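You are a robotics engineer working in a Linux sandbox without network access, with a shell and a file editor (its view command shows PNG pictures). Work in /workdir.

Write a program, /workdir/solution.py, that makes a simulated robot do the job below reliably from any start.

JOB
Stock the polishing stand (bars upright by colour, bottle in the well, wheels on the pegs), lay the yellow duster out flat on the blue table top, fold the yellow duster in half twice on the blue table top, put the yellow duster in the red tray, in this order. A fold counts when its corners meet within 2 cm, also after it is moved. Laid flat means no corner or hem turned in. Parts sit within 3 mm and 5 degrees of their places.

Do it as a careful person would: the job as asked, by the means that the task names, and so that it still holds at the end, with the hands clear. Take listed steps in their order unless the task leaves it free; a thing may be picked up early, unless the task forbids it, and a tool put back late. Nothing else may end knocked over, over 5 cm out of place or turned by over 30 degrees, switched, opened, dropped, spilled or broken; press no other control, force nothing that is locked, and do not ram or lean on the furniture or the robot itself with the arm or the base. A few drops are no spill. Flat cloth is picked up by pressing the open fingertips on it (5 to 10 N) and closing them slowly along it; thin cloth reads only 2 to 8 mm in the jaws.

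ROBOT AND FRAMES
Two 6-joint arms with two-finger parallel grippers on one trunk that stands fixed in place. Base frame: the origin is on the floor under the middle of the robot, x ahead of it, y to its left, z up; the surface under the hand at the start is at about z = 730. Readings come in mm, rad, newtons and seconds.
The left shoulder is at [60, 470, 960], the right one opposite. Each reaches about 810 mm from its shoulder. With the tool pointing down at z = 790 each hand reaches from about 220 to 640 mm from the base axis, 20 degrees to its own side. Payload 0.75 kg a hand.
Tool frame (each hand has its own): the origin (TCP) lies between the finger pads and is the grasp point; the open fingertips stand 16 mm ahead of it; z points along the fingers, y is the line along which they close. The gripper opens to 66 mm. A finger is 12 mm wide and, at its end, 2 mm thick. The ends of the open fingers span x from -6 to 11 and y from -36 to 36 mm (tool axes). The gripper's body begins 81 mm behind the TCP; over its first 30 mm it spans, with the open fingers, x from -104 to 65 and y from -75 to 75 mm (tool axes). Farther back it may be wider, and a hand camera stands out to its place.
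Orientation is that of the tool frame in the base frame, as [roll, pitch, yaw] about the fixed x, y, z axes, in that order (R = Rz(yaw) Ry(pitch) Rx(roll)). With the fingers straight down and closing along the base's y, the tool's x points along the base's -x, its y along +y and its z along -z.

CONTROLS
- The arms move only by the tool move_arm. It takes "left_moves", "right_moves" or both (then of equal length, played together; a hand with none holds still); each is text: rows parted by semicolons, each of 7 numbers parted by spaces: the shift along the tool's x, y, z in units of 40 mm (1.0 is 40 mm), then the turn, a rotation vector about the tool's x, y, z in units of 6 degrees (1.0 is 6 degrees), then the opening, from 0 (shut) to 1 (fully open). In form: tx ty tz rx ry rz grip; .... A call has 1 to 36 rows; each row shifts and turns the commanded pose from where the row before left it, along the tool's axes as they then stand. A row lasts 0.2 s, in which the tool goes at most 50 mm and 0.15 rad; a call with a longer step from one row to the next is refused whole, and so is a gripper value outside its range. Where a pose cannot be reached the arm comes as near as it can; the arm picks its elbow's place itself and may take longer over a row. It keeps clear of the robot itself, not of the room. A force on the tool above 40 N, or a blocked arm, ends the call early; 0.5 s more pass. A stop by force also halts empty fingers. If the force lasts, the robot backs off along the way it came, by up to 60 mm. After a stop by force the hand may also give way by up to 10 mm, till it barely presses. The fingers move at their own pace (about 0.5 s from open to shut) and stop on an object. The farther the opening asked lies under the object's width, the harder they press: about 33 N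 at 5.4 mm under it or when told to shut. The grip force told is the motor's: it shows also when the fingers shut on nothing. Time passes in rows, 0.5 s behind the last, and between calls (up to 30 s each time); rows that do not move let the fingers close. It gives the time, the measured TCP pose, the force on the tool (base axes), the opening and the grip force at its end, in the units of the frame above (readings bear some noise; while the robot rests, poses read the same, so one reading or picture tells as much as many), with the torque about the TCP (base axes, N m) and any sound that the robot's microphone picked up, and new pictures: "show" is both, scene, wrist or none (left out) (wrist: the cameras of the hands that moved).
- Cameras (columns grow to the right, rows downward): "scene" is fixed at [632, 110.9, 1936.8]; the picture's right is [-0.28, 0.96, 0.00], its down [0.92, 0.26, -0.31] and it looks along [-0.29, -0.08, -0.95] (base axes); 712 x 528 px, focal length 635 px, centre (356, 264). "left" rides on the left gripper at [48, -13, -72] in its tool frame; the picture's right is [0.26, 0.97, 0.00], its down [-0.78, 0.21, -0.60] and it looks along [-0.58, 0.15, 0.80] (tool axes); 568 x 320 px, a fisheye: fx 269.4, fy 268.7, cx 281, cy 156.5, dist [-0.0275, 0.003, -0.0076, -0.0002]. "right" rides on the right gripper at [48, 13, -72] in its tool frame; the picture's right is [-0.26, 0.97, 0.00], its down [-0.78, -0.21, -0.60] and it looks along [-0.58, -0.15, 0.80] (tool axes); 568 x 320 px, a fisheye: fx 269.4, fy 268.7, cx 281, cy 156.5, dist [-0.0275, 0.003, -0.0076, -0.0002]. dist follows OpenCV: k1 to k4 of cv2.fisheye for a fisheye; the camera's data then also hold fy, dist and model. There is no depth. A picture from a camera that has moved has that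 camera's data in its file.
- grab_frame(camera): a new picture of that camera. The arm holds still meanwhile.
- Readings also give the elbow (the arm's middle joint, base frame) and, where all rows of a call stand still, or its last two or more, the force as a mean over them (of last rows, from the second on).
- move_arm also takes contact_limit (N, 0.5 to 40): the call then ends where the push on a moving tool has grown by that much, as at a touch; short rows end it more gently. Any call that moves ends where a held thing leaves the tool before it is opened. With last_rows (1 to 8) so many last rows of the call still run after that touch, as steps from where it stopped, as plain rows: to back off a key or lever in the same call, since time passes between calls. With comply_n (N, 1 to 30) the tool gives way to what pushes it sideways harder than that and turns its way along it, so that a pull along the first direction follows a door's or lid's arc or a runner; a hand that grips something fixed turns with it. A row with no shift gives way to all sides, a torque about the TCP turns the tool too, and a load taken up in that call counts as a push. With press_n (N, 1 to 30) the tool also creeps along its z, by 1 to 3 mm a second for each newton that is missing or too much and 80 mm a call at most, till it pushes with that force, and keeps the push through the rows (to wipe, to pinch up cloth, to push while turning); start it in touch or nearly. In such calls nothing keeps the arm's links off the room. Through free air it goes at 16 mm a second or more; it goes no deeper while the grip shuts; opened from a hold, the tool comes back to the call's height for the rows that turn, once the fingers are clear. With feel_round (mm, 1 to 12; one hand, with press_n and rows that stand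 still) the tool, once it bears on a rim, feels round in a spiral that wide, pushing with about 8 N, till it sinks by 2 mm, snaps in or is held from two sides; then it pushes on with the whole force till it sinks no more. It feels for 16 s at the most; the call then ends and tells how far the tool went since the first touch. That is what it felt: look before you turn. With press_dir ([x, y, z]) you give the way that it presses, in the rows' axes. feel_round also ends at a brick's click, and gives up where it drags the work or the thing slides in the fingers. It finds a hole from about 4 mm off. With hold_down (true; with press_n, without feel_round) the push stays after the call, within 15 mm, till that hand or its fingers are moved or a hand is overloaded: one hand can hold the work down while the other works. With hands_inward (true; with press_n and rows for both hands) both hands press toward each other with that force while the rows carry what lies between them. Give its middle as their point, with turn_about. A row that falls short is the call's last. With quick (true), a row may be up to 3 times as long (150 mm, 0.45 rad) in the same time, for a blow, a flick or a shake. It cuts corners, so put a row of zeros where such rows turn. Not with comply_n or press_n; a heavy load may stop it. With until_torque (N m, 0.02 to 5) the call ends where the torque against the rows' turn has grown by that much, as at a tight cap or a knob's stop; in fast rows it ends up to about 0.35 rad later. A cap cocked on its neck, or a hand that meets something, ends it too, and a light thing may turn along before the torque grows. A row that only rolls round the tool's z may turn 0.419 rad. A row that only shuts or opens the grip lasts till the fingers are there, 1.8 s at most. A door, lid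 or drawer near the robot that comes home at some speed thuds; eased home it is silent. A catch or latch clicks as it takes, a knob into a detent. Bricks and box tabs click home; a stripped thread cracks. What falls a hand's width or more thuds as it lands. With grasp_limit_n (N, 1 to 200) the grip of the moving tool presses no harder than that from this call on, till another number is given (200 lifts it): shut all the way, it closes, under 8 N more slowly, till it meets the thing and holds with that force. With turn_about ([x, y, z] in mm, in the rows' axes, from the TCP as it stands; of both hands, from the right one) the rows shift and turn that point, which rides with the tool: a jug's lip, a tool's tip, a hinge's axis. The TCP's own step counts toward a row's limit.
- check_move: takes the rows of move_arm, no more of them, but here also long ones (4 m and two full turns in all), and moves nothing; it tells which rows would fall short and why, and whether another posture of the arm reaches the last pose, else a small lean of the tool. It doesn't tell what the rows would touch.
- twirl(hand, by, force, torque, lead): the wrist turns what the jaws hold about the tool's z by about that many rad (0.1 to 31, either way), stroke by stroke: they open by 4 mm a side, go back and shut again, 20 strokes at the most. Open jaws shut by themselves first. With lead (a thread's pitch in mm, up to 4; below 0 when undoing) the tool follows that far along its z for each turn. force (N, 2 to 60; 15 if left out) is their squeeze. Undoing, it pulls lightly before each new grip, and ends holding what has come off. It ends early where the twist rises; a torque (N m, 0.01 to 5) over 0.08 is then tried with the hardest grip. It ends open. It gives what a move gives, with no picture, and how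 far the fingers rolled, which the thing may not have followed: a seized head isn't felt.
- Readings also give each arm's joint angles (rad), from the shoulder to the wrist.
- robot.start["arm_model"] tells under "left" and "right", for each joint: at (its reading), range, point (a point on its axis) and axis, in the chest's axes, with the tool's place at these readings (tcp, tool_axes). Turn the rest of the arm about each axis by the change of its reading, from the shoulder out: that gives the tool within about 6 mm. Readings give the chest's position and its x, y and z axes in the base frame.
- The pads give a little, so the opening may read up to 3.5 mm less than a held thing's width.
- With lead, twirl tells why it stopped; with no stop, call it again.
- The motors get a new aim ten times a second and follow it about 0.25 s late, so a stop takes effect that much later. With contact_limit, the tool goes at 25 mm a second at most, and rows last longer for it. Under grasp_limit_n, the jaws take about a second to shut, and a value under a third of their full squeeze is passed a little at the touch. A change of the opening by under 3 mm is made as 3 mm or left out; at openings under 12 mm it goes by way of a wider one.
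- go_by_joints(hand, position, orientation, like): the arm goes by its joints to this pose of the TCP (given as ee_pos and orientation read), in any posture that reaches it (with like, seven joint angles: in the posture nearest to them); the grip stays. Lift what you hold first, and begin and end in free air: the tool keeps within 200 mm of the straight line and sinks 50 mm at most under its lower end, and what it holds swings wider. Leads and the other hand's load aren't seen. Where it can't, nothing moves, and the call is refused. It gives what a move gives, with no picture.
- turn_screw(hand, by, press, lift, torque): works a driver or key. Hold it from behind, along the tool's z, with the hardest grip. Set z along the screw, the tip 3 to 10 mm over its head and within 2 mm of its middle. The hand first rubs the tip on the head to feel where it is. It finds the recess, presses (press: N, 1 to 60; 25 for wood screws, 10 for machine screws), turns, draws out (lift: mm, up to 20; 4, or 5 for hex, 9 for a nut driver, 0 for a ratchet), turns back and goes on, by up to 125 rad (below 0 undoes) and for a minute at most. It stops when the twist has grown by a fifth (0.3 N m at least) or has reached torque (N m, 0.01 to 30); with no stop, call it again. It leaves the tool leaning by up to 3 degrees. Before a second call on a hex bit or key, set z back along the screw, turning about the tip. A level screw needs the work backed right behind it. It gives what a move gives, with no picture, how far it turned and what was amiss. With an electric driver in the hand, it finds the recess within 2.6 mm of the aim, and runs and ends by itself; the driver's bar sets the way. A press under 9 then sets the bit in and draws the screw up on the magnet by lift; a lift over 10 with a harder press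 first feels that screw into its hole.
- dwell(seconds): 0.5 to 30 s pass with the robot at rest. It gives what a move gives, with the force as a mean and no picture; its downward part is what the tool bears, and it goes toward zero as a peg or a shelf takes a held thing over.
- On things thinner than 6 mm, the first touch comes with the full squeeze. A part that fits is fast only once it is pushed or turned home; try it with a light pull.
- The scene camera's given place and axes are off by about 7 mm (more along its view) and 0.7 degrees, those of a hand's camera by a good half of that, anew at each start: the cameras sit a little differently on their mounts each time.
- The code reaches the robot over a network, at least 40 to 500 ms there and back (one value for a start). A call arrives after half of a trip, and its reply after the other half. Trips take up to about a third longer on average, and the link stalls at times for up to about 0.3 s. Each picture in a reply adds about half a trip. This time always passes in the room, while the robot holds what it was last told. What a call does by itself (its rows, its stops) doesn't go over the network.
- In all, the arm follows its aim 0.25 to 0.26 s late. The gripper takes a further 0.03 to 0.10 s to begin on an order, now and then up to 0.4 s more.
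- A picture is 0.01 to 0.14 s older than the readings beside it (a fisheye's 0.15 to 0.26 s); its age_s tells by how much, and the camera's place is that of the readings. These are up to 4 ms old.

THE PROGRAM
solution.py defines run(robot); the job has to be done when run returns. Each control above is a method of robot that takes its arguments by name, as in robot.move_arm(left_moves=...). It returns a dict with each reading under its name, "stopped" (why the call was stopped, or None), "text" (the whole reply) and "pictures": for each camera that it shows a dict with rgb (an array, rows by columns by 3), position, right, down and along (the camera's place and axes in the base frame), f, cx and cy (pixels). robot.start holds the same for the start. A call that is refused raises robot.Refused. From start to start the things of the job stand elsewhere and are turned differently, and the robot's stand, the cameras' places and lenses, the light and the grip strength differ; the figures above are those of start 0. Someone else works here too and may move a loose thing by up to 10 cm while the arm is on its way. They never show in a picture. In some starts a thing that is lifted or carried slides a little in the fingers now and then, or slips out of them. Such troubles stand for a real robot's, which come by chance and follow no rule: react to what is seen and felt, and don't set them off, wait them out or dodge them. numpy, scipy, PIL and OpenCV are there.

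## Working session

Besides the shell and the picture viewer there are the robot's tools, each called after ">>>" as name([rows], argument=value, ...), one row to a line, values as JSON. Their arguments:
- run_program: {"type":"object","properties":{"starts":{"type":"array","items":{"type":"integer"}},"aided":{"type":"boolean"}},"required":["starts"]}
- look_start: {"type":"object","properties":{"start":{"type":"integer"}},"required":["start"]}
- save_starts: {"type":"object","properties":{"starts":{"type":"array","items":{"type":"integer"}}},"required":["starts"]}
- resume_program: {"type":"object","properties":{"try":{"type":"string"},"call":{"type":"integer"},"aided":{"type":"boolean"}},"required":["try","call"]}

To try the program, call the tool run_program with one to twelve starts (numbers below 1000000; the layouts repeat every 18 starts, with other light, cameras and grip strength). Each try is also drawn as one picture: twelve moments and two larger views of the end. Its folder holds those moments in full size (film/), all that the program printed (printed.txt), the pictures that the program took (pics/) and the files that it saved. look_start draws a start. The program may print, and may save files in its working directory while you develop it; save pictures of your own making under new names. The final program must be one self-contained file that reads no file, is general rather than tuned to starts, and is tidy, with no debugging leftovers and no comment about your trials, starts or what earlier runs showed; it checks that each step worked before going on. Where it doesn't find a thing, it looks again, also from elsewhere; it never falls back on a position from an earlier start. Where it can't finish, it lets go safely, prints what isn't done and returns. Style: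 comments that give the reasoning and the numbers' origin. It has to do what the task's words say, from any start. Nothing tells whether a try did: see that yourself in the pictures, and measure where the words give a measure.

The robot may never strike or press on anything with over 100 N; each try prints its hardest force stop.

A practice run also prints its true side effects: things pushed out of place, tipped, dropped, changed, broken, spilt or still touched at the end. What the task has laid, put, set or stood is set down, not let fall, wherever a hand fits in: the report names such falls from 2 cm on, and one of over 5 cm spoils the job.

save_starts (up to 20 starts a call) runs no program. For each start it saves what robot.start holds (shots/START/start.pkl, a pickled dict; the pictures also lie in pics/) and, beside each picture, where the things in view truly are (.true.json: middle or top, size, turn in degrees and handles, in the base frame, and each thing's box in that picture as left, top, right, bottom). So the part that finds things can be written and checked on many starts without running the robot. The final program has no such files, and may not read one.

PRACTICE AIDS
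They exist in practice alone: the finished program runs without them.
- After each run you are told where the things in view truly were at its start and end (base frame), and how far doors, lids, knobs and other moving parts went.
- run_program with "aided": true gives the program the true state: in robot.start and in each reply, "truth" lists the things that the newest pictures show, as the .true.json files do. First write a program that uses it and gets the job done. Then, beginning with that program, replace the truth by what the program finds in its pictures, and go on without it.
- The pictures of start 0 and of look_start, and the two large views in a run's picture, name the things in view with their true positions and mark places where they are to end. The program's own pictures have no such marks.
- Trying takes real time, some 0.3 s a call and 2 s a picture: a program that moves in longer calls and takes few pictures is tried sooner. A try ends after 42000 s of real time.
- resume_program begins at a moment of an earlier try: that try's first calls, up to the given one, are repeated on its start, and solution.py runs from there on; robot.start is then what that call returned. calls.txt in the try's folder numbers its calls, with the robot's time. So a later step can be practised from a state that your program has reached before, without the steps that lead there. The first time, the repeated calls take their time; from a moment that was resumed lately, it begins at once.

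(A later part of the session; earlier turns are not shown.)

View /workdir/v/a.png

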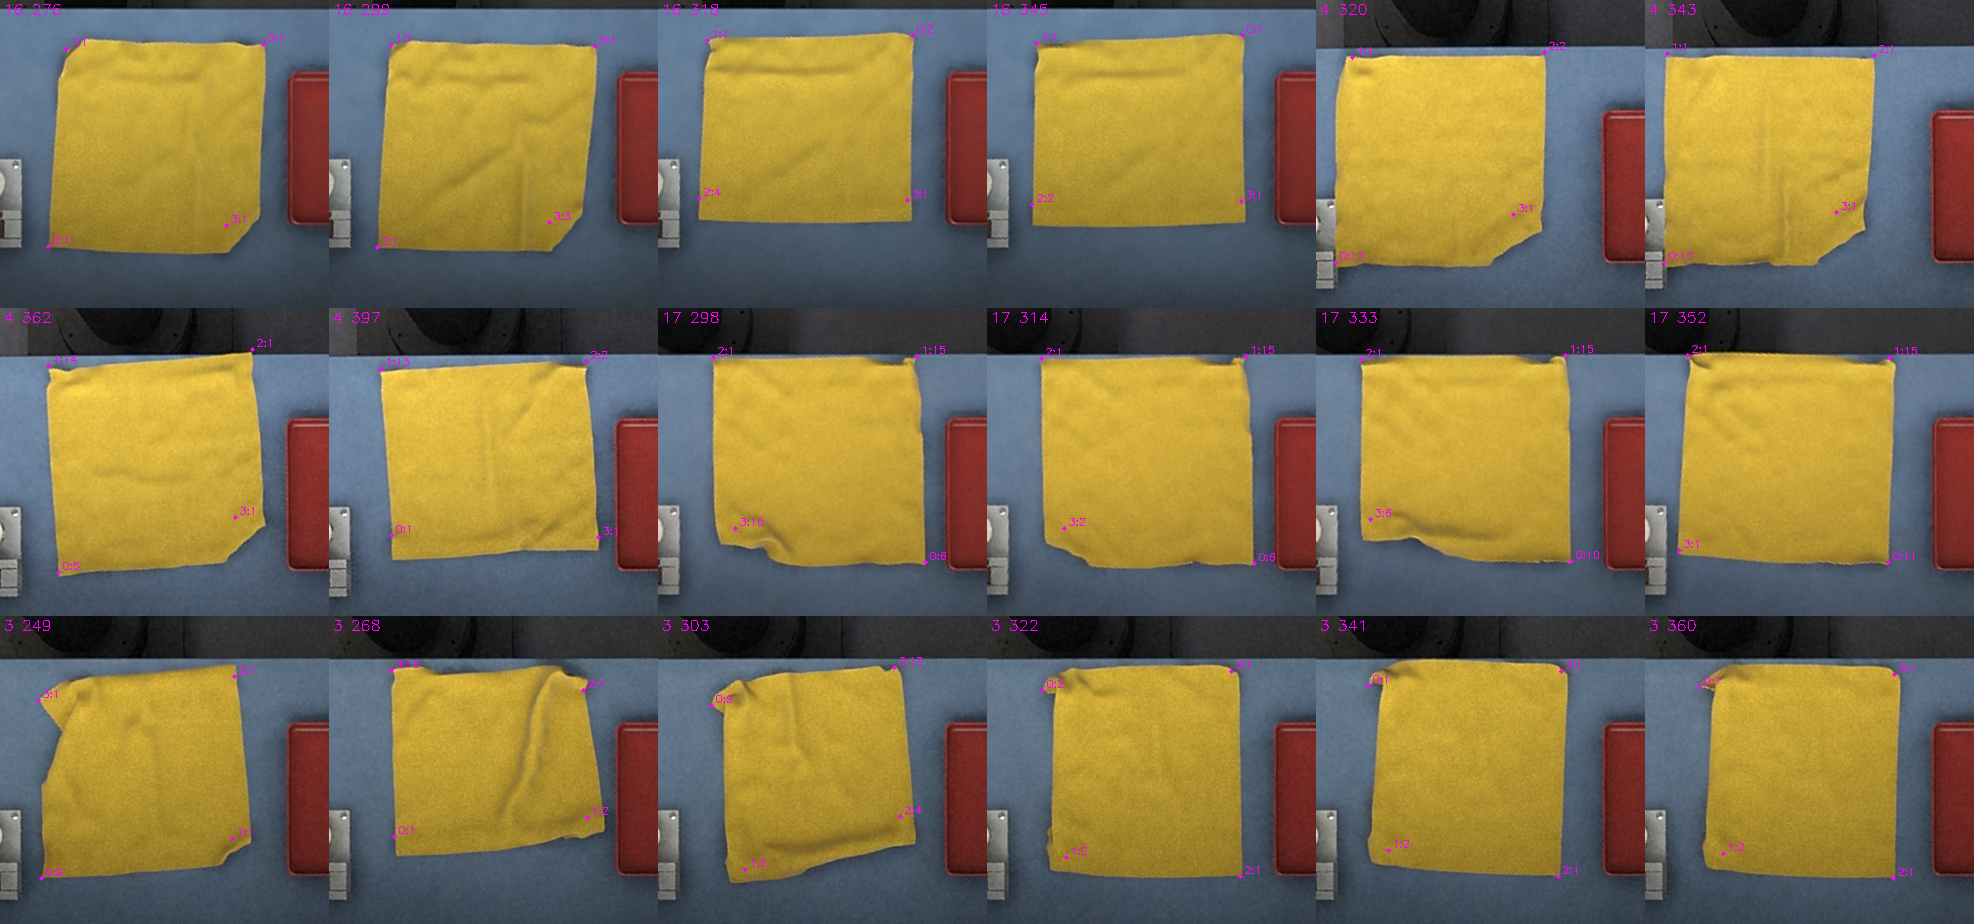

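```bash
cd /workdir
python3 - <<'EOF'
import re
p='/workdir/src/10_arm.py'; s=open(p).read()
s=s.replace("pieces = int(pieces) + 1","pieces = int(pieces / (3 if options.get(\"quick\") else 1)) + 1")
open(p,'w').write(s)
p='/workdir/src/60_hands.py'; s=open(p).read()
s=s.replace('''    def carry_both(self, middles, apart, speed=22.0, toe=0.0):
        """Take the middle between both hands' fingertips through the points. By the second one the hands are
        side by side and so far apart. With `toe` they turn the ends of what they hold away from the robot."""''',
'''    def carry_both(self, middles, apart, speed=22.0, toe=0.0, **options):
        """Take the middle between both hands' fingertips through the points, without a `speed` one in each row.
        By the second one the hands are side by side and so far apart. With `toe` they turn the ends of what
        they hold away from the robot."""''')
s=s.replace('''        stations = paced(np.c_[[(left + right) / 2, *middles], 200 * yaws, spans], speed)    # a turn counts 200 mm a rad
''','''        stations = np.c_[[(left + right) / 2, *middles], 200 * yaws, spans]     # a turn counts 200 mm a rad
        stations = paced(stations, speed) if speed else stations
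''')
s=s.replace('''        self.bear(paths)

    def bear(self, paths):
        if self.play(paths):''','''        self.bear(paths, **options)

    def bear(self, paths, **options):
        if self.play(paths, **options):''')
open(p,'w').write(s)
EOF
cat > dev/main_h1.py <<'EOF'
def near_hem(w, cloth):
    hem = max([h for h in cloth.hems() if h.length > 240], key=lambda h: h.inward[0])
    return hem, w.hem_grip(cloth, hem, True)
def sample(w, n):
    for k in range(n):
        r = w.robot.grab_frame(camera='scene'); c = np.array(true(w, 'yellow duster')[0]['own_corners']); c[:, 2] -= 730
        note('S', '%.2f' % r['time'], r['pictures']['scene'].get('age_s'), c.astype(int).tolist())
def run(robot):
    w = restore(Folder, robot, resumed(robot))
    try:
        cloth = w.duster(); cloth_truth(w, 'SPREAD?')
        hem, grip = near_hem(w, cloth)
        apart = w.pinch_both(*grip, HEM_SPAN) - 6
        y = w.bed[1]
        w.carry_both([at((330, y), 180), at((400, y), 330), at((400, y), 331)], apart)
        w.robot.dwell(seconds=2); sample(w, 2); note('hands', tips(w.left), tips(w.right))
        w.carry_both([at((500, y), 331)], apart, 0, quick=True); note('step', w.robot.last['time'], tips(w.left), tips(w.right)); sample(w, 8)
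        w.carry_both([at((450, y), 320), at((400, y), 310)], apart); w.robot.dwell(seconds=2); sample(w, 1)
        w.carry_both([at((x, y), z) for x, z in ((470, 315), (540, 310), (490, 250), (440, 195), (400, 165), (360, 135), (325, 95), (295, 55), (275, 25), (272, 9))], apart, 0, quick=True)
        cloth_truth(w, 'laid'); note('hands', tips(w.left), tips(w.right))
        w.let_go(*w.arms); w.release(); report(w, 'SPREAD?')
    except Exception:
        note(traceback.format_exc())
EOF
cat dev/resume.txt; for c in 039_start16/ck318.pkl 039_start16/ck276.pkl 039_start4/ck320.pkl; do echo $c >> dev/resume.txt; done; ./b.sh main_h1; sed -n 316,320p runs/039_start16/calls.txt | cut -c1-150
```

```text
013_start0/ck199.pkl
013_start1/ck179.pkl
013_start3/ck207.pkl
013_start7/ck196.pkl
016_start0/ck229.pkl
019_start4/ck218.pkl
020_start4/ck240.pkl
021_start4/ck274.pkl
021_start4/ck260.pkl
030_start0/ck269.pkl
316 683.0 s move_arm
317 688.0 s move_arm
318 688.0 s grab_frame
319 693.1 s move_arm
320 694.7 s move_arm
```

>>> resume_program(try="039_start16", call=318, aided=true)

```text
start 16: the program ran to its end; ended at 688 s after 1 calls; force stops 0; side effects: none; picture: runs/040_start16/film.png
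truly, at the start (base frame, mm): compound bar middle [360.0, -129.0, 766.0], turned 3.0 degrees; compound bar middle [372.0, -204.0, 766.0], turned -154.0 degrees; compound bar middle [310.0, -19.0, 766.0], turned -135.0 degrees; felt wheel middle [278.0, -126.0, 739.0], turned 48.0 degrees; felt wheel middle [266.0, -218.0, 739.0], turned 81.0 degrees; felt wheel middle [254.0, -313.0, 739.0], turned 100.0 degrees; polish bottle middle [352.0, -348.0, 770.0], turned 39.0 degrees; yellow duster middle [416.0, 105.0, 744.0], its own corners [[435.0, 77.0, 731.0], [417.0, -27.0, 731.0], [353.0, 119.0, 752.0], [447.0, 214.0, 732.0]], 32% lying open; blue table top top [442.0, 80.0, 730.0], turned 90.0 degrees; red tray top [400.0, 375.0, 734.0], turned 90.0 degrees; red tray middle [400.0, 375.0, 742.0], turned -90.0 degrees
truly, at the end (base frame, mm): compound bar middle [512.0, -142.0, 774.0], turned -92.0 degrees; compound bar middle [513.0, -202.0, 774.0], turned -90.0 degrees; compound bar middle [513.0, -263.0, 774.0], turned -90.0 degrees; felt wheel middle [450.0, -147.0, 747.0], turned -19.0 degrees; felt wheel middle [450.0, -314.0, 747.0], turned 90.0 degrees; felt wheel middle [450.0, -230.0, 747.0], turned 97.0 degrees; polish bottle middle [511.0, -330.0, 778.0], turned 58.0 degrees; yellow duster middle [379.0, 78.0, 732.0], its own corners [[240.0, 227.0, 732.0], [246.0, -60.0, 731.0], [468.0, -72.0, 734.0], [470.0, 220.0, 731.0]], 87% lying open; blue table top top [442.0, 80.0, 730.0], turned 90.0 degrees; red tray top [400.0, 375.0, 734.0], turned 90.0 degrees; brown spares box left lid wing middle [282.0, -685.0, 731.0], turned to 0.0 degrees (shut 90.0, open 0.0); brown spares box lid middle [378.0, -688.0, 731.0], turned to 0.0 degrees (shut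 90.0, open 0.0); brown spares box lid flap middle [378.0, -587.0, 731.0], turned to 0.0 degrees (shut 90.0, open 0.0); white tray middle [142.0, 682.0, 740.0], turned 0.0 degrees; brown spares box left back ear middle [272.0, -795.0, 731.0], turned to 0.0 degrees (shut 90.0, open 0.0); brown spares box back wall middle [378.0, -795.0, 731.0], turned to -0.0 degrees (shut 90.0, open 0.0)
truly, parts that move: brown spares box left lid wing turns from 90 (shut) to 0 (open) degrees: 0 at the start, 0 to 0 on the way, 0 at the end; brown spares box lid turns from 90 (shut) to 0 (open) degrees: 0 at the start, 0 to 0 on the way, 0 at the end; brown spares box lid flap turns from 90 (shut) to 0 (open) degrees: 0 at the start, 0 to 0 on the way, 0 at the end; brown spares box left back ear turns from 90 (shut) to 0 (open) degrees: 0 at the start, 0 to 0 on the way, 0 at the end; brown spares box back wall turns from 90 (shut) to 0 (open) degrees: -0 at the start, -0 to -0 on the way, -0 at the end; brown spares box right lid wing turns from 90 (shut) to 0 (open) degrees: 0 at the start, 0 to 0 on the way, 0 at the end
```

```bash
cd /workdir; cat runs/040_start16/out.txt | cut -c1-200
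```

```text
[0 0s 1231w] resumed /workdir/runs/039_start16/ck318.pkl 0.53
[319 0s 1232w] SPREAD? CLOTH [[240, 227, 2], [246, -60, 1], [468, -72, 4], [470, 220, 1]] sides [287, 222, 292, 230] top 13.00 open 0.87
[319 0s 1232w] Traceback (most recent call last):
  File "solution.py", line 2317, in run
    apart = w.pinch_both(*grip, HEM_SPAN) - 6
            ~~~~~~~~~~~~^^^^^^^^^^^^^^^^^
TypeError: Value after * must be an iterable, not NoneType
```

```bash
cd /workdir && python3 - <<'EOF'
p='/workdir/dev/main_h1.py'; s=open(p).read()
s=s.replace('''        hem, grip = near_hem(w, cloth)
        apart''','''        hem, grip = near_hem(w, cloth)
        if not grip:
            w.slide(cloth, 0.0, cloth.middle + (28, 0)); w.release(); cloth = w.duster(); hem, grip = near_hem(w, cloth)
        apart''')
open(p,'w').write(s)
EOF
./b.sh main_h1
```

```text
(no output)
```

>>> resume_program(try="039_start16", call=318, aided=true)

```text
start 16: the program ran to its end; ended at 745 s after 22 calls; force stops 0; side effects: duster is still touched; picture: runs/041_start16/film.png
truly, at the start (base frame, mm): compound bar middle [360.0, -129.0, 766.0], turned 3.0 degrees; compound bar middle [372.0, -204.0, 766.0], turned -154.0 degrees; compound bar middle [310.0, -19.0, 766.0], turned -135.0 degrees; felt wheel middle [278.0, -126.0, 739.0], turned 48.0 degrees; felt wheel middle [266.0, -218.0, 739.0], turned 81.0 degrees; felt wheel middle [254.0, -313.0, 739.0], turned 100.0 degrees; polish bottle middle [352.0, -348.0, 770.0], turned 39.0 degrees; yellow duster middle [416.0, 105.0, 744.0], its own corners [[435.0, 77.0, 731.0], [417.0, -27.0, 731.0], [353.0, 119.0, 752.0], [447.0, 214.0, 732.0]], 32% lying open; blue table top top [442.0, 80.0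, 730.0], turned 90.0 degrees; red tray top [400.0, 375.0, 734.0], turned 90.0 degrees; red tray middle [400.0, 375.0, 742.0], turned -90.0 degrees
truly, at the end (base frame, mm): compound bar middle [512.0, -142.0, 774.0], turned -92.0 degrees; compound bar middle [513.0, -202.0, 774.0], turned -90.0 degrees; compound bar middle [513.0, -263.0, 774.0], turned -90.0 degrees; felt wheel middle [450.0, -147.0, 747.0], turned -19.0 degrees; felt wheel middle [450.0, -314.0, 747.0], turned 90.0 degrees; felt wheel middle [450.0, -230.0, 747.0], turned 97.0 degrees; polish bottle middle [511.0, -330.0, 778.0], turned 58.0 degrees; yellow duster middle [400.0, 71.0, 931.0], its own corners [[399.0, 212.0, 1066.0], [390.0, -60.0, 1048.0], [381.0, -74.0, 789.0], [387.0, 202.0, 792.0]], 12% lying open; blue table top top [442.0, 80.0, 730.0], turned 90.0 degrees; red tray top [400.0, 375.0, 734.0], turned 90.0 degrees; red tray middle [400.0, 375.0, 742.0], turned -90.0 degrees
truly, parts that move: brown spares box left lid wing turns from 90 (shut) to 0 (open) degrees: 0 at the start, 0 to 0 on the way, 0 at the end; brown spares box lid turns from 90 (shut) to 0 (open) degrees: 0 at the start, 0 to 0 on the way, 0 at the end; brown spares box lid flap turns from 90 (shut) to 0 (open) degrees: 0 at the start, 0 to 0 on the way, 0 at the end; brown spares box left back ear turns from 90 (shut) to 0 (open) degrees: 0 at the start, 0 to 0 on the way, 0 at the end; brown spares box back wall turns from 90 (shut) to 0 (open) degrees: -0 at the start, -0 to -0 on the way, -0 at the end; brown spares box right lid wing turns from 90 (shut) to 0 (open) degrees: 0 at the start, 0 to 0 on the way, 0 at the end
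```

```bash
cd /workdir; cat runs/041_start16/out.txt | cut -c1-170
```

```text
[0 0s 0w] resumed /workdir/runs/039_start16/ck318.pkl 0.53
[319 0s 1w] SPREAD? CLOTH [[240, 227, 2], [246, -60, 1], [468, -72, 4], [470, 220, 1]] sides [287, 222, 292, 230] top 13.00 open 0.87
[319 0s 1w] SLIDE 0.00 [374.6  77.4] [402.6  77.4]
[323 697s 11w] pressed left [375.6  76.  729.8] [ 0.9 -1.4 -0.2] [-4.5  5.3 10.5] heading -50.07 lean 0.00
[331 714s 33w] pressed left [272.6 204.3 730.2] [ 1.7 -2.5  0.2] [-2.1  2.7 15.2] heading -89.92 lean 0.00
[332 721s 53w] pinched left [ 2.9 -2.4  0.2] [ 1.4 -1.6  9.6] 3.20
[336 730s 79w] pressed right [273.3 -38.9 733.5] [2.  1.1 3.6] [-2.2 -4.  11.4] heading 90.08 lean 0.00
[337 737s 111w] pinched right [3.5 0.6 3.6] [-1.7 -4.   8.4] 2.60
[340 744s 141w] Traceback (most recent call last):
  File "solution.py", line 2322, in run
    w.robot.dwell(seconds=2); sample(w, 2); note('hands', tips(w.left), tips(w.right))
                              ~~~~~~^^^^^^
  File "solution.py", line 2311, in sample
    note('S', '%.2f' % r['time'], r['pictures']['scene'].get('age_s'), c.astype(int).tolist())
                       ~^^^^^^^^
KeyError: 'time'
```

```bash
cd /workdir && cat runs/041_start16/pics/*scene.json | tail -c 600; echo; tail -3 runs/041_start16/calls.txt; sed -i "s/note('S', '%.2f' % r\['time'\], r\['pictures'\]\['scene'\].get('age_s'), c.astype(int).tolist())/note('S', r['text'][:60].replace('\\\\n', '|'), {k: v for k, v in r['pictures']['scene'].items() if 'age' in k or 'time' in k}, c.astype(int).tolist())/" dev/main_h1.py; grep "note('S'" dev/main_h1.py; ./b.sh main_h1
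```

```text
0, "age_s": 0.071}{"position": [604.3, -35.5, 1923.8], "right": [0.312, 0.9501, 0.0], "down": [0.9316, -0.3059, -0.1961], "along": [-0.1863, 0.0612, -0.9806], "f": 576.5, "cx": 356.0, "cy": 264.0, "age_s": 0.067}{"position": [604.3, -35.5, 1923.8], "right": [0.312, 0.9501, 0.0], "down": [0.9316, -0.3059, -0.1961], "along": [-0.1863, 0.0612, -0.9806], "f": 576.5, "cx": 356.0, "cy": 264.0, "age_s": 0.091}{"position": [604.3, -35.5, 1923.8], "right": [0.312, 0.9501, 0.0], "down": [0.9316, -0.3059, -0.1961], "along": [-0.1863, 0.0612, -0.9806], "f": 576.5, "cx": 356.0, "cy": 264.0, "age_s": 0.099}
338 741.9 s move_arm
339 744.5 s dwell
340 744.5 s grab_frame
        note('S', r['text'][:60].replace('\n', '|'), {k: v for k, v in r['pictures']['scene'].items() if 'age' in k or 'time' in k}, c.astype(int).tolist())
```

>>> resume_program(try="039_start16", call=318, aided=true)

```text
start 16: the program ran to its end; ended at 766 s after 42 calls; force stops 0; side effects: none; picture: runs/042_start16/film.png
truly, at the start (base frame, mm): compound bar middle [360.0, -129.0, 766.0], turned 3.0 degrees; compound bar middle [372.0, -204.0, 766.0], turned -154.0 degrees; compound bar middle [310.0, -19.0, 766.0], turned -135.0 degrees; felt wheel middle [278.0, -126.0, 739.0], turned 48.0 degrees; felt wheel middle [266.0, -218.0, 739.0], turned 81.0 degrees; felt wheel middle [254.0, -313.0, 739.0], turned 100.0 degrees; polish bottle middle [352.0, -348.0, 770.0], turned 39.0 degrees; yellow duster middle [416.0, 105.0, 744.0], its own corners [[435.0, 77.0, 731.0], [417.0, -27.0, 731.0], [353.0, 119.0, 752.0], [447.0, 214.0, 732.0]], 32% lying open; blue table top top [442.0, 80.0, 730.0], turned 90.0 degrees; red tray top [400.0, 375.0, 734.0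], turned 90.0 degrees; red tray middle [400.0, 375.0, 742.0], turned -90.0 degrees
truly, at the end (base frame, mm): compound bar middle [512.0, -142.0, 774.0], turned -92.0 degrees; compound bar middle [513.0, -202.0, 774.0], turned -90.0 degrees; compound bar middle [513.0, -263.0, 774.0], turned -90.0 degrees; felt wheel middle [450.0, -147.0, 747.0], turned -19.0 degrees; felt wheel middle [450.0, -314.0, 747.0], turned 90.0 degrees; felt wheel middle [450.0, -230.0, 747.0], turned 97.0 degrees; polish bottle middle [511.0, -330.0, 778.0], turned 58.0 degrees; yellow duster middle [394.0, 67.0, 732.0], its own corners [[248.0, 215.0, 731.0], [257.0, -71.0, 732.0], [534.0, -84.0, 731.0], [541.0, 206.0, 731.0]], 98% lying open; blue table top top [442.0, 80.0, 730.0], turned 90.0 degrees; red tray top [400.0, 375.0, 734.0], turned 90.0 degrees; brown spares box left lid wing middle [282.0, -685.0, 731.0], turned to 0.0 degrees (shut 90.0, open 0.0); brown spares box lid middle [378.0, -688.0, 731.0], turned to 0.0 degrees (shut 90.0, open 0.0); brown spares box lid flap middle [378.0, -587.0, 731.0], turned to 0.0 degrees (shut 90.0, open 0.0); white tray middle [142.0, 682.0, 740.0], turned 0.0 degrees; brown spares box left back ear middle [272.0, -795.0, 731.0], turned to 0.0 degrees (shut 90.0, open 0.0); brown spares box back wall middle [378.0, -795.0, 731.0], turned to -0.0 degrees (shut 90.0, open 0.0)
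truly, parts that move: brown spares box left lid wing turns from 90 (shut) to 0 (open) degrees: 0 at the start, 0 to 0 on the way, 0 at the end; brown spares box lid turns from 90 (shut) to 0 (open) degrees: 0 at the start, 0 to 0 on the way, 0 at the end; brown spares box lid flap turns from 90 (shut) to 0 (open) degrees: 0 at the start, 0 to 0 on the way, 0 at the end; brown spares box left back ear turns from 90 (shut) to 0 (open) degrees: 0 at the start, 0 to 0 on the way, 0 at the end; brown spares box back wall turns from 90 (shut) to 0 (open) degrees: -0 at the start, -0 to -0 on the way, -0 at the end; brown spares box right lid wing turns from 90 (shut) to 0 (open) degrees: 0 at the start, 0 to 0 on the way, 0 at the end
```

```bash
cd /workdir; tail -n +9 runs/042_start16/out.txt | cut -c1-190; tail -22 runs/042_start16/calls.txt | tr '\n' ';'
```

```text
[340 742s 160w] S taken {'age_s': 0.113} [[400, 215, 334], [385, -60, 313], [362, -85, 72], [390, 191, 62]]
[341 742s 161w] S taken {'age_s': 0.099} [[400, 215, 334], [385, -60, 313], [362, -85, 72], [392, 191, 62]]
[341 742s 161w] hands [ 401.5  195.2 1054.1] [ 398.6  -41.3 1053.5]
[341 742s 161w] CARRY TIGHT right 88.39 -0.27
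[342 744s 165w] step 743.60 [ 482.6  172.4 1054.9] [437.  -66.2 978.5]
[343 744s 167w] S taken {'age_s': 0.082} [[482, 188, 334], [421, -83, 245], [481, -42, 2], [574, 179, 78]]
[344 744s 169w] S taken {'age_s': 0.068} [[482, 188, 335], [421, -83, 245], [482, -41, 2], [579, 178, 85]]
[345 744s 170w] S taken {'age_s': 0.121} [[482, 187, 334], [421, -83, 245], [470, -40, 1], [566, 177, 75]]
[346 744s 171w] S taken {'age_s': 0.117} [[483, 187, 334], [421, -83, 245], [460, -36, 1], [519, 201, 70]]
[347 744s 173w] S taken {'age_s': 0.123} [[483, 187, 334], [421, -83, 245], [454, -33, 1], [482, 214, 70]]
[348 744s 174w] S taken {'age_s': 0.11} [[483, 187, 334], [421, -83, 245], [454, -34, 1], [470, 218, 72]]
[349 744s 176w] S taken {'age_s': 0.096} [[483, 187, 334], [421, -83, 245], [452, -36, 1], [481, 214, 71]]
[350 744s 177w] S taken {'age_s': 0.092} [[483, 187, 334], [421, -83, 245], [456, -37, 1], [516, 209, 71]]
[353 750s 198w] S taken {'age_s': 0.097} [[408, 229, 328], [390, -58, 299], [389, -70, 53], [409, 208, 58]]
[355 753s 215w] laid CLOTH [[273, 227, 21], [266, -58, 1], [528, -87, 1], [542, 206, 1]] sides [286, 264, 293, 271] top 32.00 open 0.90
[355 753s 215w] hands [275.5 210.5 742.1] [281.4 -43.7 739.9]
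[360 765s 230w] SPREAD? CLOTH [[248, 215, 1], [257, -71, 2], [534, -84, 1], [541, 206, 1]] sides [286, 277, 290, 293] top 15.00 open 0.98
[360 765s 230w] RECT [[256.0, 217.0], [249.0, -76.0], [536.0, -83.0], [543.0, 210.0]] [293.6 287.5 293.6 287.5] [6.1 7.  3.7 4.5] 290.47
[360 765s 230w] CHECKPOINT 
339 742.4 s dwell;340 742.5 s grab_frame;341 742.6 s grab_frame;342 743.6 s move_arm;343 743.7 s grab_frame;344 743.8 s grab_frame;345 744.0 s grab_frame;346 744.1 s grab_frame;347 744.2 s grab_frame;348 744.3 s grab_frame;349 744.5 s grab_frame;350 744.6 s grab_frame;351 747.0 s move_arm;352 749.6 s dwell;353 749.7 s grab_frame;354 752.7 s move_arm;355 752.8 s grab_frame;356 754.0 s move_arm;357 756.4 s move_arm;358 760.8 s move_arm;359 765.4 s move_arm;360 765.5 s grab_frame;
```

```bash
cd /workdir
cat > dev/chain.py <<'EOF'
"""2D hanging chain, batch. rows = [(x,z)] incl. start."""
import numpy as np
def hand(rows, T, dt, model):
    t = np.arange(0, T, dt); r = np.array(rows, float); k = np.arange(len(r)) * 0.2
    out = []
    for ax in (0, 1):
        u = np.interp(t, k, r[:, ax])
        for tau in model:
            y = np.empty_like(u); a = u[0]
            for i, v in enumerate(u): a += (v - a) * dt / tau; y[i] = a
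            u = y
        out.append(u)
    return np.array(out).T
def sim(cases, L=278., N=20, dt=0.001, T=None, rec=None):
    """case = dict(rows, model, c, mu, drag, damp, set, at)"""
    T = T or max(len(c['rows']) for c in cases) * 0.2 + 0.6; B = len(cases); s = L / N; g = 9810.
    H = np.array([hand(c['rows'], T, dt, c['model']) for c in cases]); pre = int(0.8 / dt)
    H = np.concatenate([np.repeat(H[:, :1], pre, 1), H], 1)
    x = H[:, :1, :] + np.zeros((B, N + 1, 2)); x[..., 1] -= np.arange(N + 1) * s; v = np.zeros_like(x)
    P = lambda k: np.array([c[k] for c in cases], float)[:, None]
    kb = g * P('c') ** 3 / s ** 2; rest = np.zeros((B, N - 1))
    for i, c in enumerate(cases): rest[i, N - 1 - c['at']] = -np.radians(c['set'])
    mu, drag, damp = P('mu'), P('drag'), P('damp'); frames = []
    m = np.ones(N + 1); m[-1] = .5; w = 1 / m; w[0] = 0
    for i in range(H.shape[1]):
        e = np.diff(x, axis=1); l = np.linalg.norm(e, axis=2); a = np.arctan2(e[..., 1], e[..., 0])
        d = (np.diff(a, axis=1) + np.pi) % (2 * np.pi) - np.pi
        M = kb * (d - rest); n = np.stack([-e[..., 1], e[..., 0]], -1) / l[..., None] ** 2
        Tq = np.zeros((B, N)); Tq[:, :-1] += M; Tq[:, 1:] -= M
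        f = np.zeros_like(x); f[:, 1:] += Tq[..., None] * n; f[:, :-1] -= Tq[..., None] * n
        nn = n * l[..., None]; vn = ((v[:, 1:] + v[:, :-1]) / 2 * nn).sum(2); fd = -(drag * vn * np.abs(vn))[..., None] * nn / 2
        f[:, 1:] += fd; f[:, :-1] += fd
        v += dt * (f * w[:, None] + (0, -g) - v * (damp[..., None] + (12 if i < pre else 0)))
        p = x + dt * v; p[:, 0] = H[:, i]; push = np.zeros((B, N + 1))
        for it in range(6):
            for par in (0, 1):
                A, C = slice(par, N, 2), slice(par + 1, N + 1, 2)
                e = p[:, C] - p[:, A]; l = np.linalg.norm(e, axis=2, keepdims=True); c = e * (1 - s / l) / (w[A] + w[C])[:, None]
                p[:, A] += c * w[A][:, None]; p[:, C] -= c * w[C][:, None]
            pen = np.maximum(0, 1 - p[..., 1]); p[..., 1] += pen; push += pen
        sl = p[..., 0] - x[..., 0]; p[..., 0] -= np.sign(sl) * np.minimum(np.abs(sl), mu * push) * (w > 0)
        v = (p - x) / dt; x = p
        if rec and i >= pre and (i - pre) % int(rec / dt) == 0: frames.append(x.copy())
    return x, np.array(frames)
def plot(frames, idx, f='/workdir/v/a.png', cols=3):
    import cv2
    tiles = []
    for b in idx:
        im = np.full((380, 520, 3), 255, np.uint8)
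        for k, fr in enumerate(frames):
            q = np.c_[fr[b, :, 0] - 200, 370 - fr[b, :, 1]].astype(np.int32)
            col = cv2.applyColorMap(np.uint8([[255 * k / len(frames)]]), cv2.COLORMAP_JET)[0, 0]
            cv2.polylines(im, [q], False, tuple(int(c) for c in col), 1, cv2.LINE_AA)
        tiles.append(im)
    while len(tiles) % cols: tiles.append(tiles[0] * 0)
    cv2.imwrite(f, np.vstack([np.hstack(tiles[i:i + cols]) for i in range(0, len(tiles), cols)]))
MODELS = [(0.1,), (0.2,), (0.1, 0.1)]
def variants(rows, sets=(0, 90, 135)):
    return [dict(rows=rows, model=m, c=c, mu=0.3, drag=dr, damp=0.3, set=st, at=at) for m in MODELS for c, dr in ((13, 0.001), (17, 0.0036))
            for st, at in [(s, a) for s in sets for a in ((2, 3) if s else (2,))]]
EOF
cat > dev/t28.py <<'EOF'
from chain import *
import time
A=[(400,310),(470,315),(540,310),(490,250),(440,195),(400,165),(360,135),(325,95),(295,55),(275,25),(272,9)]
old=[(620,290)]+[(620-s,h) for s,h in zip(np.linspace(0,348,26)[1:],np.interp(np.linspace(0,348,26)[1:],[0,20,154,213,264,312,348],[290,228,209,177,126,65,9]))]
t=time.time(); cs=variants(A)+variants(old); x,fr=sim(cs,rec=0.1); print(time.time()-t)
print(np.round(x[:,-1,0]-x[:,0,0]).reshape(2,6,5))
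plot(fr,[2,12,27,32,42,57])
EOF
cd dev && python3 t28.py
```

```text
5.851330041885376
[[[216. 214. 215. 208. 209.]
  [251. 242. 242. 236. 237.]
  [231. 229. 231. 225. 229.]
  [253. 251. 249. 197. 244.]
  [227. 225. 226. 222. 223.]
  [253. 197. 251. 197. 243.]]

 [[277. 276. 276. 221. 273.]
  [277. 221. 193. 197. 194.]
  [221. 276. 276. 221. 274.]
  [277. 221. 193. 221. 194.]
  [277. 276. 194. 221. 274.]
  [277. 221. 193. 197. 194.]]]
```

View /workdir/v/a.png

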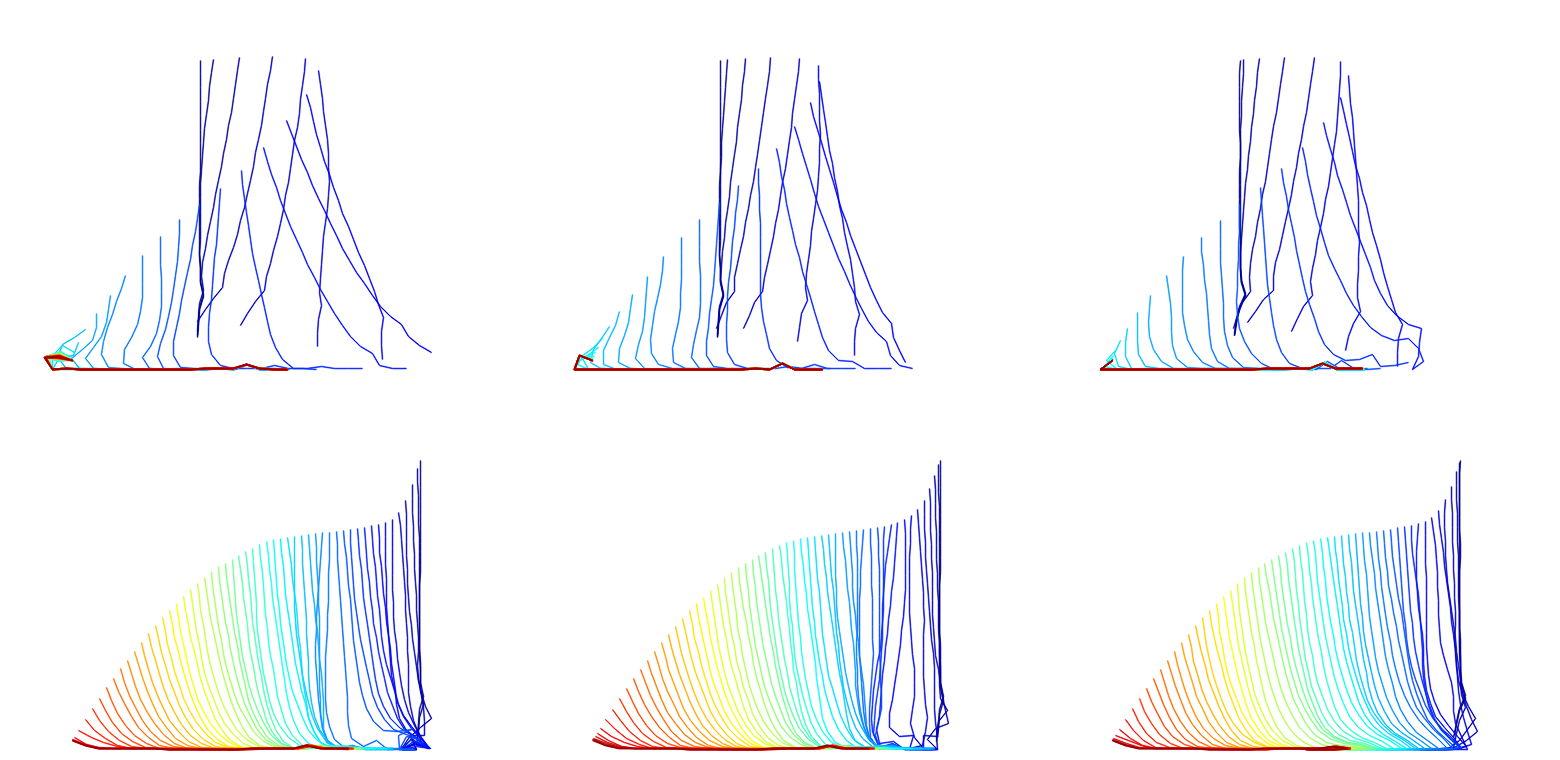

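```bash
cd /workdir/dev && sed -i 's/def hand(rows, T, dt, model):/def hand(rows, T, dt, model, slow=1.0):/; s/k = np.arange(len(r)) \* 0.2$/k = np.arange(len(r)) * 0.2 * slow/; s/hand(c\[.rows.\], T, dt, c\[.model.\])/hand(c["rows"], T, dt, c["model"], c.get("slow", 1.0))/' chain.py && python3 - <<'EOF'
p='chain.py'; s=open(p).read()
s=s.replace('''            y = np.empty_like(u); a = u[0]
            for i, v in enumerate(u): a += (v - a) * dt / tau; y[i] = a
            u = y''','''            u = u[0] + lfilter([dt / tau], [1, dt / tau - 1], u - u[0])''').replace("import numpy as np","import numpy as np\nfrom scipy.signal import lfilter").replace("* 0.2 + 0.6","* 0.25 + 0.5")
open(p,'w').write(s)
EOF
cat > t29.py <<'EOF'
from chain import *
import time,sys
rng=np.random.default_rng(0); APEX=float(sys.argv[1])
def rows(p):
    x0,z0,f,z1,z2,d3,z3,d4,z4=p
    r=[(x0,z0),(x0+f*(APEX-x0),z1),(APEX,z2),(APEX-d3,z3),(APEX-d3-d4,z4)]
    x,z=r[-1]; arc=np.array([(x,z),(272+.58*(x-272),.8*z),(272+.25*(x-272),.45*z),(280,24),(272,9)]); s=np.r_[0,np.cumsum(np.linalg.norm(np.diff(arc,axis=0),axis=1))]
    return r+[(np.interp(u,s,arc[:,0]),np.interp(u,s,arc[:,1])) for u in np.linspace(0,s[-1],9)[1:]]
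V=[dict(model=m,c=c,mu=mu,drag=dr,damp=.3,set=st,at=at,slow=sl) for m,c,mu,dr,st,at,sl in
   [(MODELS[i%3],rng.uniform(13,19),rng.uniform(.25,.45),rng.uniform(0,.004),(90,135,135,160)[i%4],(2,3,2,3,4)[i%5],(1,1.2)[i%7==0 or i%7==3]) for i in range(16)]]
lo=np.array([310,295,.3,280,230,-0,150,0,130]); hi=np.array([420,335,.7,335,335,70,300,70,260])
mean=np.array([330,310,.5,310,290,20,230,30,190.]); sd=(hi-lo)/4
for it in range(7):
    Ps=np.clip(mean+sd*rng.standard_normal((28,9)),lo,hi); Ps[0]=mean
    x,_=sim([dict(v,rows=rows(p)) for p in Ps for v in V],dt=0.00125)
    tip=(x[:,-1,0]-x[:,0,0]).reshape(len(Ps),-1); ext=(x[:,:,0].max(1)-x[:,-1,0]).reshape(len(Ps),-1)
    score=(ext>3).mean(1)*100+np.clip(274-tip-2*ext,0,60).mean(1)
    o=np.argsort(score)[:7]; print(it,np.round(score[0],1),np.round(score[o[0]],1),np.round(Ps[o[0]],1).tolist(),(ext[o[0]]>3).sum(),flush=True)
    mean=Ps[o].mean(0); sd=.5*sd+.5*Ps[o].std(0)
print(np.round(mean,1).tolist(),np.round(sd,1).tolist(), np.round(rows(mean)).tolist())
EOF
(timeout 560 python3 t29.py 480 > o1.txt &  timeout 560 python3 t29.py 530 > o2.txt; wait); cat o1.txt o2.txt
```

```text
0 109.6 54.1 [310.0, 322.3, 0.5, 315.8, 299.7, 26.7, 242.0, 23.7, 130.0] 8
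1 87.3 43.3 [310.0, 313.8, 0.5, 327.8, 303.7, 0.0, 300.0, 24.3, 156.7] 5
2 62.9 43.1 [319.6, 322.6, 0.5, 298.4, 311.4, 10.3, 276.9, 11.7, 165.6] 6
3 54.9 28.1 [320.4, 322.0, 0.5, 294.5, 332.6, 35.6, 269.1, 13.3, 163.5] 1
4 52.6 23.0 [310.0, 317.4, 0.5, 290.6, 335.0, 33.0, 286.0, 8.8, 145.9] 2
5 46.5 28.7 [310.0, 319.2, 0.5, 311.9, 319.1, 32.5, 297.9, 15.6, 157.5] 1
6 27.4 21.9 [315.2, 324.3, 0.5, 311.5, 335.0, 32.6, 296.9, 5.3, 153.3] 1
[317.5, 322.4, 0.5, 302.7, 324.5, 20.5, 293.1, 13.1, 153.5] [5.3, 2.9, 0.0, 5.7, 8.9, 9.8, 7.5, 6.4, 12.7] [[318.0, 322.0], [402.0, 303.0], [480.0, 325.0], [459.0, 293.0], [446.0, 153.0], [420.0, 142.0], [393.0, 131.0], [367.0, 117.0], [346.0, 98.0], [325.0, 78.0], [306.0, 56.0], [287.0, 33.0], [272.0, 9.0]]
0 86.8 26.0 [319.5, 335.0, 0.5, 293.2, 295.3, 19.3, 270.0, 13.9, 216.2] 1
1 45.4 10.6 [310.0, 311.7, 0.6, 296.3, 335.0, 3.8, 290.5, 37.1, 163.4] 1
2 15.8 10.7 [351.9, 313.3, 0.6, 289.5, 276.9, 27.6, 286.1, 22.3, 171.6] 1
3 13.4 2.0 [322.9, 315.6, 0.6, 305.1, 335.0, 31.7, 261.0, 0.0, 170.0] 0
4 9.5 7.9 [310.0, 314.1, 0.6, 302.3, 302.8, 37.3, 269.4, 12.8, 170.2] 0
5 9.5 5.5 [319.7, 319.7, 0.6, 302.5, 335.0, 47.7, 287.7, 21.0, 140.3] 0
6 8.0 2.3 [323.6, 319.5, 0.6, 300.3, 319.3, 42.8, 271.3, 13.3, 150.4] 0
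[317.4, 318.1, 0.5, 298.2, 321.1, 38.1, 280.0, 15.7, 149.2] [7.3, 3.1, 0.1, 3.7, 12.0, 5.8, 9.6, 4.3, 7.0] [[317.0, 318.0], [433.0, 298.0], [530.0, 321.0], [492.0, 280.0], [476.0, 149.0], [446.0, 139.0], [416.0, 128.0], [387.0, 117.0], [362.0, 97.0], [337.0, 78.0], [313.0, 57.0], [290.0, 34.0], [272.0, 9.0]]
```

```bash
cd /workdir && cp -r src src_old5 && python3 - <<'EOF'
p='/workdir/src/60_hands.py'; s=open(p).read()
a=s.index("    def carry(self, arm, points"); b=s.index("    def check_hold")
s=s[:a]+'''    def carry(self, arm, points, heading=None, speed=22.0, fling=()):
        """Take the fingertips through the points, and then through those of a `fling`, one in each row.
        By the last of the former the hand is turned to `heading`, or else in line with the arm."""
        points = paced([tips(arm), *points], speed)
        near, far = bearing(arm, points[0]), bearing(arm, points[-1])
        headings = np.linspace(near + wrap(heading_of(arm.pose) - near),
                               far + (0.0 if heading is None else wrap(heading - far)), len(points))
        rows = [*zip(points, headings), *((point, headings[-1]) for point in fling)]
        self.bear({arm: self.carried(arm, [reaching(arm, *row) for row in rows])}, len(fling))

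    def carry_both(self, middles, apart, speed=22.0, toe=0.0, fling=()):
        """The same for the middle between both hands' fingertips. By the second point the hands are side by side
        and so far apart. With `toe` they turn the ends of what they hold away from the robot."""
        left, right = tips(self.left), tips(self.right)
        undone = np.maximum(0.0, 1 - np.arange(len(middles) + 1) / 2)
        yaws, spans = undone * wrap(angle_of(left - right) - np.pi / 2), apart + undone * (norm(left - right) - apart)
        stations = [*paced(np.c_[[(left + right) / 2, *middles], 200 * yaws, spans], speed),     # a turn counts 200 mm a rad
                    *((*point, 0.0, apart) for point in fling)]
        paths = {arm: self.carried(arm, [
            reaching(arm, (x, y, z) + side * span / 2 * rot_z(turn / 200)[:, 1], turn / 200 - side * np.pi / 2,
                     least_lean(span), self.rolls[arm.name] - side * toe) for x, y, z, turn, span in stations])
            for arm, side in zip(self.arms, (1, -1))}
        gap = min(hands_gaps([a], [b]).min() for a, b in zip(*paths.values()))
        if gap < 10: note("HANDS TIGHT", gap)
        self.bear(paths, len(fling))

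    def bear(self, paths, quick_rows=0):
        """Play paths, their last rows in a quick call, and make sure that the hands still hold."""
        count = len(next(iter(paths.values()))) - quick_rows
        for part, options in [(slice(count), {})] + [(slice(count, None), {"quick": True})] * (quick_rows > 0):
            if options: cloth_truth(self, "sheet")
            if self.play({arm: path[part] for arm, path in paths.items()}, **options):
                raise Lost
            self.check_hold(*paths)

'''+s[b:]
s=s.replace('''class Pincher(Stocker):''','''def flinging(end, way, run, length):
    """The points, one for each row, at which the fingertips fling out what hangs `length` below them, and lay it down.

    Let straight down, its lower end would as likely turn under as not. So the hands go along `way` for half of its
    swing, to `run` beyond the `end`, and drop as it whips out ahead of them. Then they draw it back, slowly lest it slide on.
    The numbers are those that opened the worst curled ends in a model of a hanging chain.
    """
    start, low = max(45.0, run - 210), 0.54 * length
    swing = [(start, length + 40), (0.45 * start + 0.55 * run, length + 22), (run, length + 42), (run - 35, min(length + 4, low + 135))]
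    drag = paced([(run - 50, low), (0.56 * (run - 50), 0.8 * low), (0.24 * (run - 50), 0.45 * low), (8, 24), (0, 9)], 28)
    return [at(end + step * way, height) for step, height in [*swing, *drag]]


class Pincher(Stocker):''')
open(p,'w').write(s)

p='/workdir/src/70_duster.py'; s=open(p).read()
a=s.index("    def hoist"); b=s.index("    def hem_grip")
s=s[:a]+s[b:]
a=s.index("        longest = np.hypot(HANG, spare)"); b=s.index("    def facing")
s=s[:a]+'''        length = np.hypot(HANG, 0.7 * spare)
        run, toe = min(265.0, self.farthest - 60 - end[0]), TOE * (apart > LONG_GRIP)
        while run > 200 and not self.within_reach(at(end + run * X, length + 42), apart, toe):
            run -= 5
        start, *fling = flinging(end, X, run, length)
        here = (tips(self.left) + tips(self.right))[:2] / 2
        note("run", run, apart)
        self.carry_both([at((2 * here + start[:2]) / 3, 0.5 * length), start + (15, 0, -45), start], apart, toe=toe, fling=fling)
        cloth_truth(self, "laid")
        self.let_go(*self.arms)

'''+s[b:]
s=s.replace("HANG = SIDE - 24   ","HANG = SIDE - 14   ")
open(p,'w').write(s)
EOF
cat > dev/main_h2.py <<'EOF'
def near_hem(w, cloth):
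    for hem in sorted([h for h in cloth.hems() if h.length > 200], key=lambda h: -h.inward[0]):
        grip = w.hem_grip(cloth, hem, True) or w.hem_grip(cloth, hem, False)
        if grip: return hem, grip
    return None, None
def twist(w, cloth, track, force=4):
    arm = w.left; angles = np.array([a for _, a in track])
    heading = bearing(arm, cloth.middle) - (angles.max() + angles.min()) / 2
    path = [tips_at(at(p, 0), heading + a, 0) for p, a in track]
    w.touch(arm, path[0], FULL_OPEN, force)
    w.stroke(arm, [pose.raised(tips(arm)[2] - TABLE_Z) for pose in path[1:]], FULL_OPEN, force)
    w.go(arm, hovering(arm.pose, FLIGHT), speed=15); w.release()
def run(robot):
    w = restore(Folder, robot, resumed(robot))
    try:
        cloth = w.duster(); cloth_truth(w, 'SPREAD?')
        for kind in 'ba':
            m = cloth.middle; goal = w.bed + (15, 0)
            if kind == 'a':
                angles = np.r_[np.linspace(0, -135, 22), np.linspace(-135, -90, 8)[1:]] * DEG
                track = [(m + (goal - m) * min(1, k / 15), a) for k, a in enumerate(angles)]
            else:
                track = [(m + (goal - m) * min(1, k / 20) + 35 * np.sin(k / 8 * 2 * np.pi) * X, -min(100, k * 100 / 28) * DEG) for k in range(33)]
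            twist(w, cloth, track); cloth, c = report(w, 'SPREAD?')
            hem, grip = near_hem(w, cloth)
            if grip:
                w.lay_back(hem, grip); w.release(); cloth, c = report(w, 'SPREAD?')
    except Exception:
        note(traceback.format_exc())
EOF
./b.sh main_h2; cat dev/t26.py | head -40; cat dev/dry.py
```

```text
from dry import *
import time,dry,os
dry.VERB=True
for a in sys.argv[1:]:
    d,ns=a.split(':')
    for f in sorted(glob.glob('/workdir/runs/%s/ck*.pkl'%d)):
        n=f[-7:-4]
        if ns!='all' and n not in ns.split(','): continue
        if not os.path.exists('/workdir/runs/%s/v%s.pkl'%(d,n)): continue
        w=restore(f); c=cloth_in(load('/workdir/runs/%s/v%s.pkl'%(d,n))); t=time.time()
        l,m=w.next_move(c,os.environ.get('DONE','')); print('==',d,n,l,round(time.time()-t,1),[(round(h.length),h.whole,round(h.chance,1),round(angle_of(h.inward)/DEG)) for h in c.hems()],flush=True)
        lib.note=lambda *a: note(*[x for x in a if not isinstance(x,np.ndarray) or abs(x).max()>60])
        try: m(); w.release()
        except Lost: print('   LOST')
"""dry run helpers: restore a checkpoint with a fake robot that follows paths exactly"""
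from off import *
import types
def restore(path):
    w=Folder.__new__(Folder); w.left=Arm.__new__(Arm); w.right=Arm.__new__(Arm); w.arms=(w.left,w.right); w.sightings=[]
    class U(pickle.Unpickler):
        def persistent_load(s,i): return Pose(i[1],i[2]) if i[0]=='Pose' else getattr(w,i[1]) if i[0]=='Arm' else Part(i[1],Pose(i[2],i[3])) if i[0]=='Part' else None
    d=U(open(path,'rb')).load(); w.__dict__.update(d['w'])
    for k,v in d['arms'].items(): getattr(w,k).__dict__.update(v)
    w.truth=d['truth']; w.log=[]
    def play(paths,openings=None,pressing=False,**o):
        for arm,path in paths.items():
            qs=np.array([arm.q]+[arm.solve(p) for p in path]); jump=np.abs(np.diff(qs,axis=0)).max()
            if jump>0.5: print('   JUMP',arm.name,jump.round(2))
            arm.read_q=arm.solve(path[-1])-arm.offset
            if openings and arm in openings: arm.width=arm.opening=max(2.5,np.atleast_1d(openings[arm])[-1])
        w.log.append(paths)
    def still(openings,rows=1,**o):
        for arm,v in openings.items(): arm.width=arm.opening=max(2.5,np.atleast_1d(v)[-1])
    w.play=play; w.hold_still=still; w.press=lambda arm,f,way: play({arm:[arm.pose.raised(-9)]})
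    return w
def note(*a):
    if a[0] not in ('pressed','pinched') or (a[0]=='pressed' and VERB): print('  ',*[('%.2f'%x if isinstance(x,float) else x) for x in a])
VERB=False
lib.note=note
import traceback; lib.traceback=traceback
```

```bash
cd /workdir && grep -n "def flinging" -A14 src/60_hands.py | head -20 && tail -5 solution.py && cd dev && python3 t26.py 039_start16:299 039_start17:314 039_start12:196,215 039_start3:230 2>&1 | cut -c1-170
```

```text
95:def flinging(end, way, run, length):
96-    """The points, one for each row, at which the fingertips fling out what hangs `length` below them, and lay it down.
97-
98-    Let straight down, its lower end would as likely turn under as not. So the hands go along `way` for half of its
99-    swing, to `run` beyond the `end`, and drop as it whips out ahead of them. Then they draw it back, slowly lest it slide on.
100-    The numbers are those that opened the worst curled ends in a model of a hanging chain.
101-    """
102-    start, low = max(45.0, run - 210), 0.54 * length
103-    swing = [(start, length + 40), (0.45 * start + 0.55 * run, length + 22), (run, length + 42), (run - 35, min(length + 4, low + 135))]
104-    drag = paced([(run - 50, low), (0.56 * (run - 50), 0.8 * low), (0.24 * (run - 50), 0.45 * low), (8, 24), (0, 9)], 28)
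105-    return [at(end + step * way, height) for step, height in [*swing, *drag]]
106-
107-
108-class Pincher(Stocker):
109-    rolls = None                        # by how much each hand, as it pinched, was turned from facing the other
            hem, grip = near_hem(w, cloth)
            if grip:
                w.lay_back(hem, grip); w.release(); cloth, c = report(w, 'SPREAD?')
    except Exception:
        note(traceback.format_exc())
== 039_start16 299 I 0.0 [(287, True, np.float64(0.8), -1), (285, True, np.float64(0.8), 86), (254, False, np.float64(0.8), -98), (253, False, np.float64(0.8), -178), (24
   IRON [253.7 248.4] 7.36 0
   IRON [246.1 -44.3] 9.69 0
   IRON [536.9 -63.4] 3.86 0
   IRON [540.4 217.6] 27.25 52
   pressed left [486.7 170.5 730. ] heading -48.79 lean 2.50
== 039_start17 314 I 0.0 [(284, True, np.float64(0.9), -87), (239, False, np.float64(0.9), 178), (280, True, np.float64(0.5), 0), (263, False, np.float64(0.5), 94), (256,
   IRON [546.5 389.6] 0.73 0
   IRON [258.9 378.8] 5.08 0
   IRON [262.5  93.3] 3.05 0
   IRON [550.1  99.4] 29.21 90
   pressed left [495.9 151.8 730. ] heading 45.94 lean 2.50
== 039_start12 196 T 0.0 [(164, False, np.float64(0.8), -37), (120, False, np.float64(0.8), 69)]
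   pressed left [386.4  36.  730. ] heading 90.11 lean 0.00
   CARRY TIGHT left 4.71 0.04
== 039_start12 215 T 0.0 [(240, False, np.float64(0.3), 89), (220, False, np.float64(0.3), -85), (172, False, np.float64(0.3), -1), (237, False, np.float64(0.1), 85), (13
   pressed left [294.2  64.6 730. ] heading 45.15 lean 6.00
   CARRY TIGHT left -6.15 0.04
== 039_start3 230 T 0.0 [(240, False, np.float64(0.9), -31), (166, False, np.float64(0.6), -21), (128, False, np.float64(0.6), -179), (256, False, np.float64(0.1), 126), 
   pressed left [460.7 291.1 730. ] heading 7.06 lean 0.00
```

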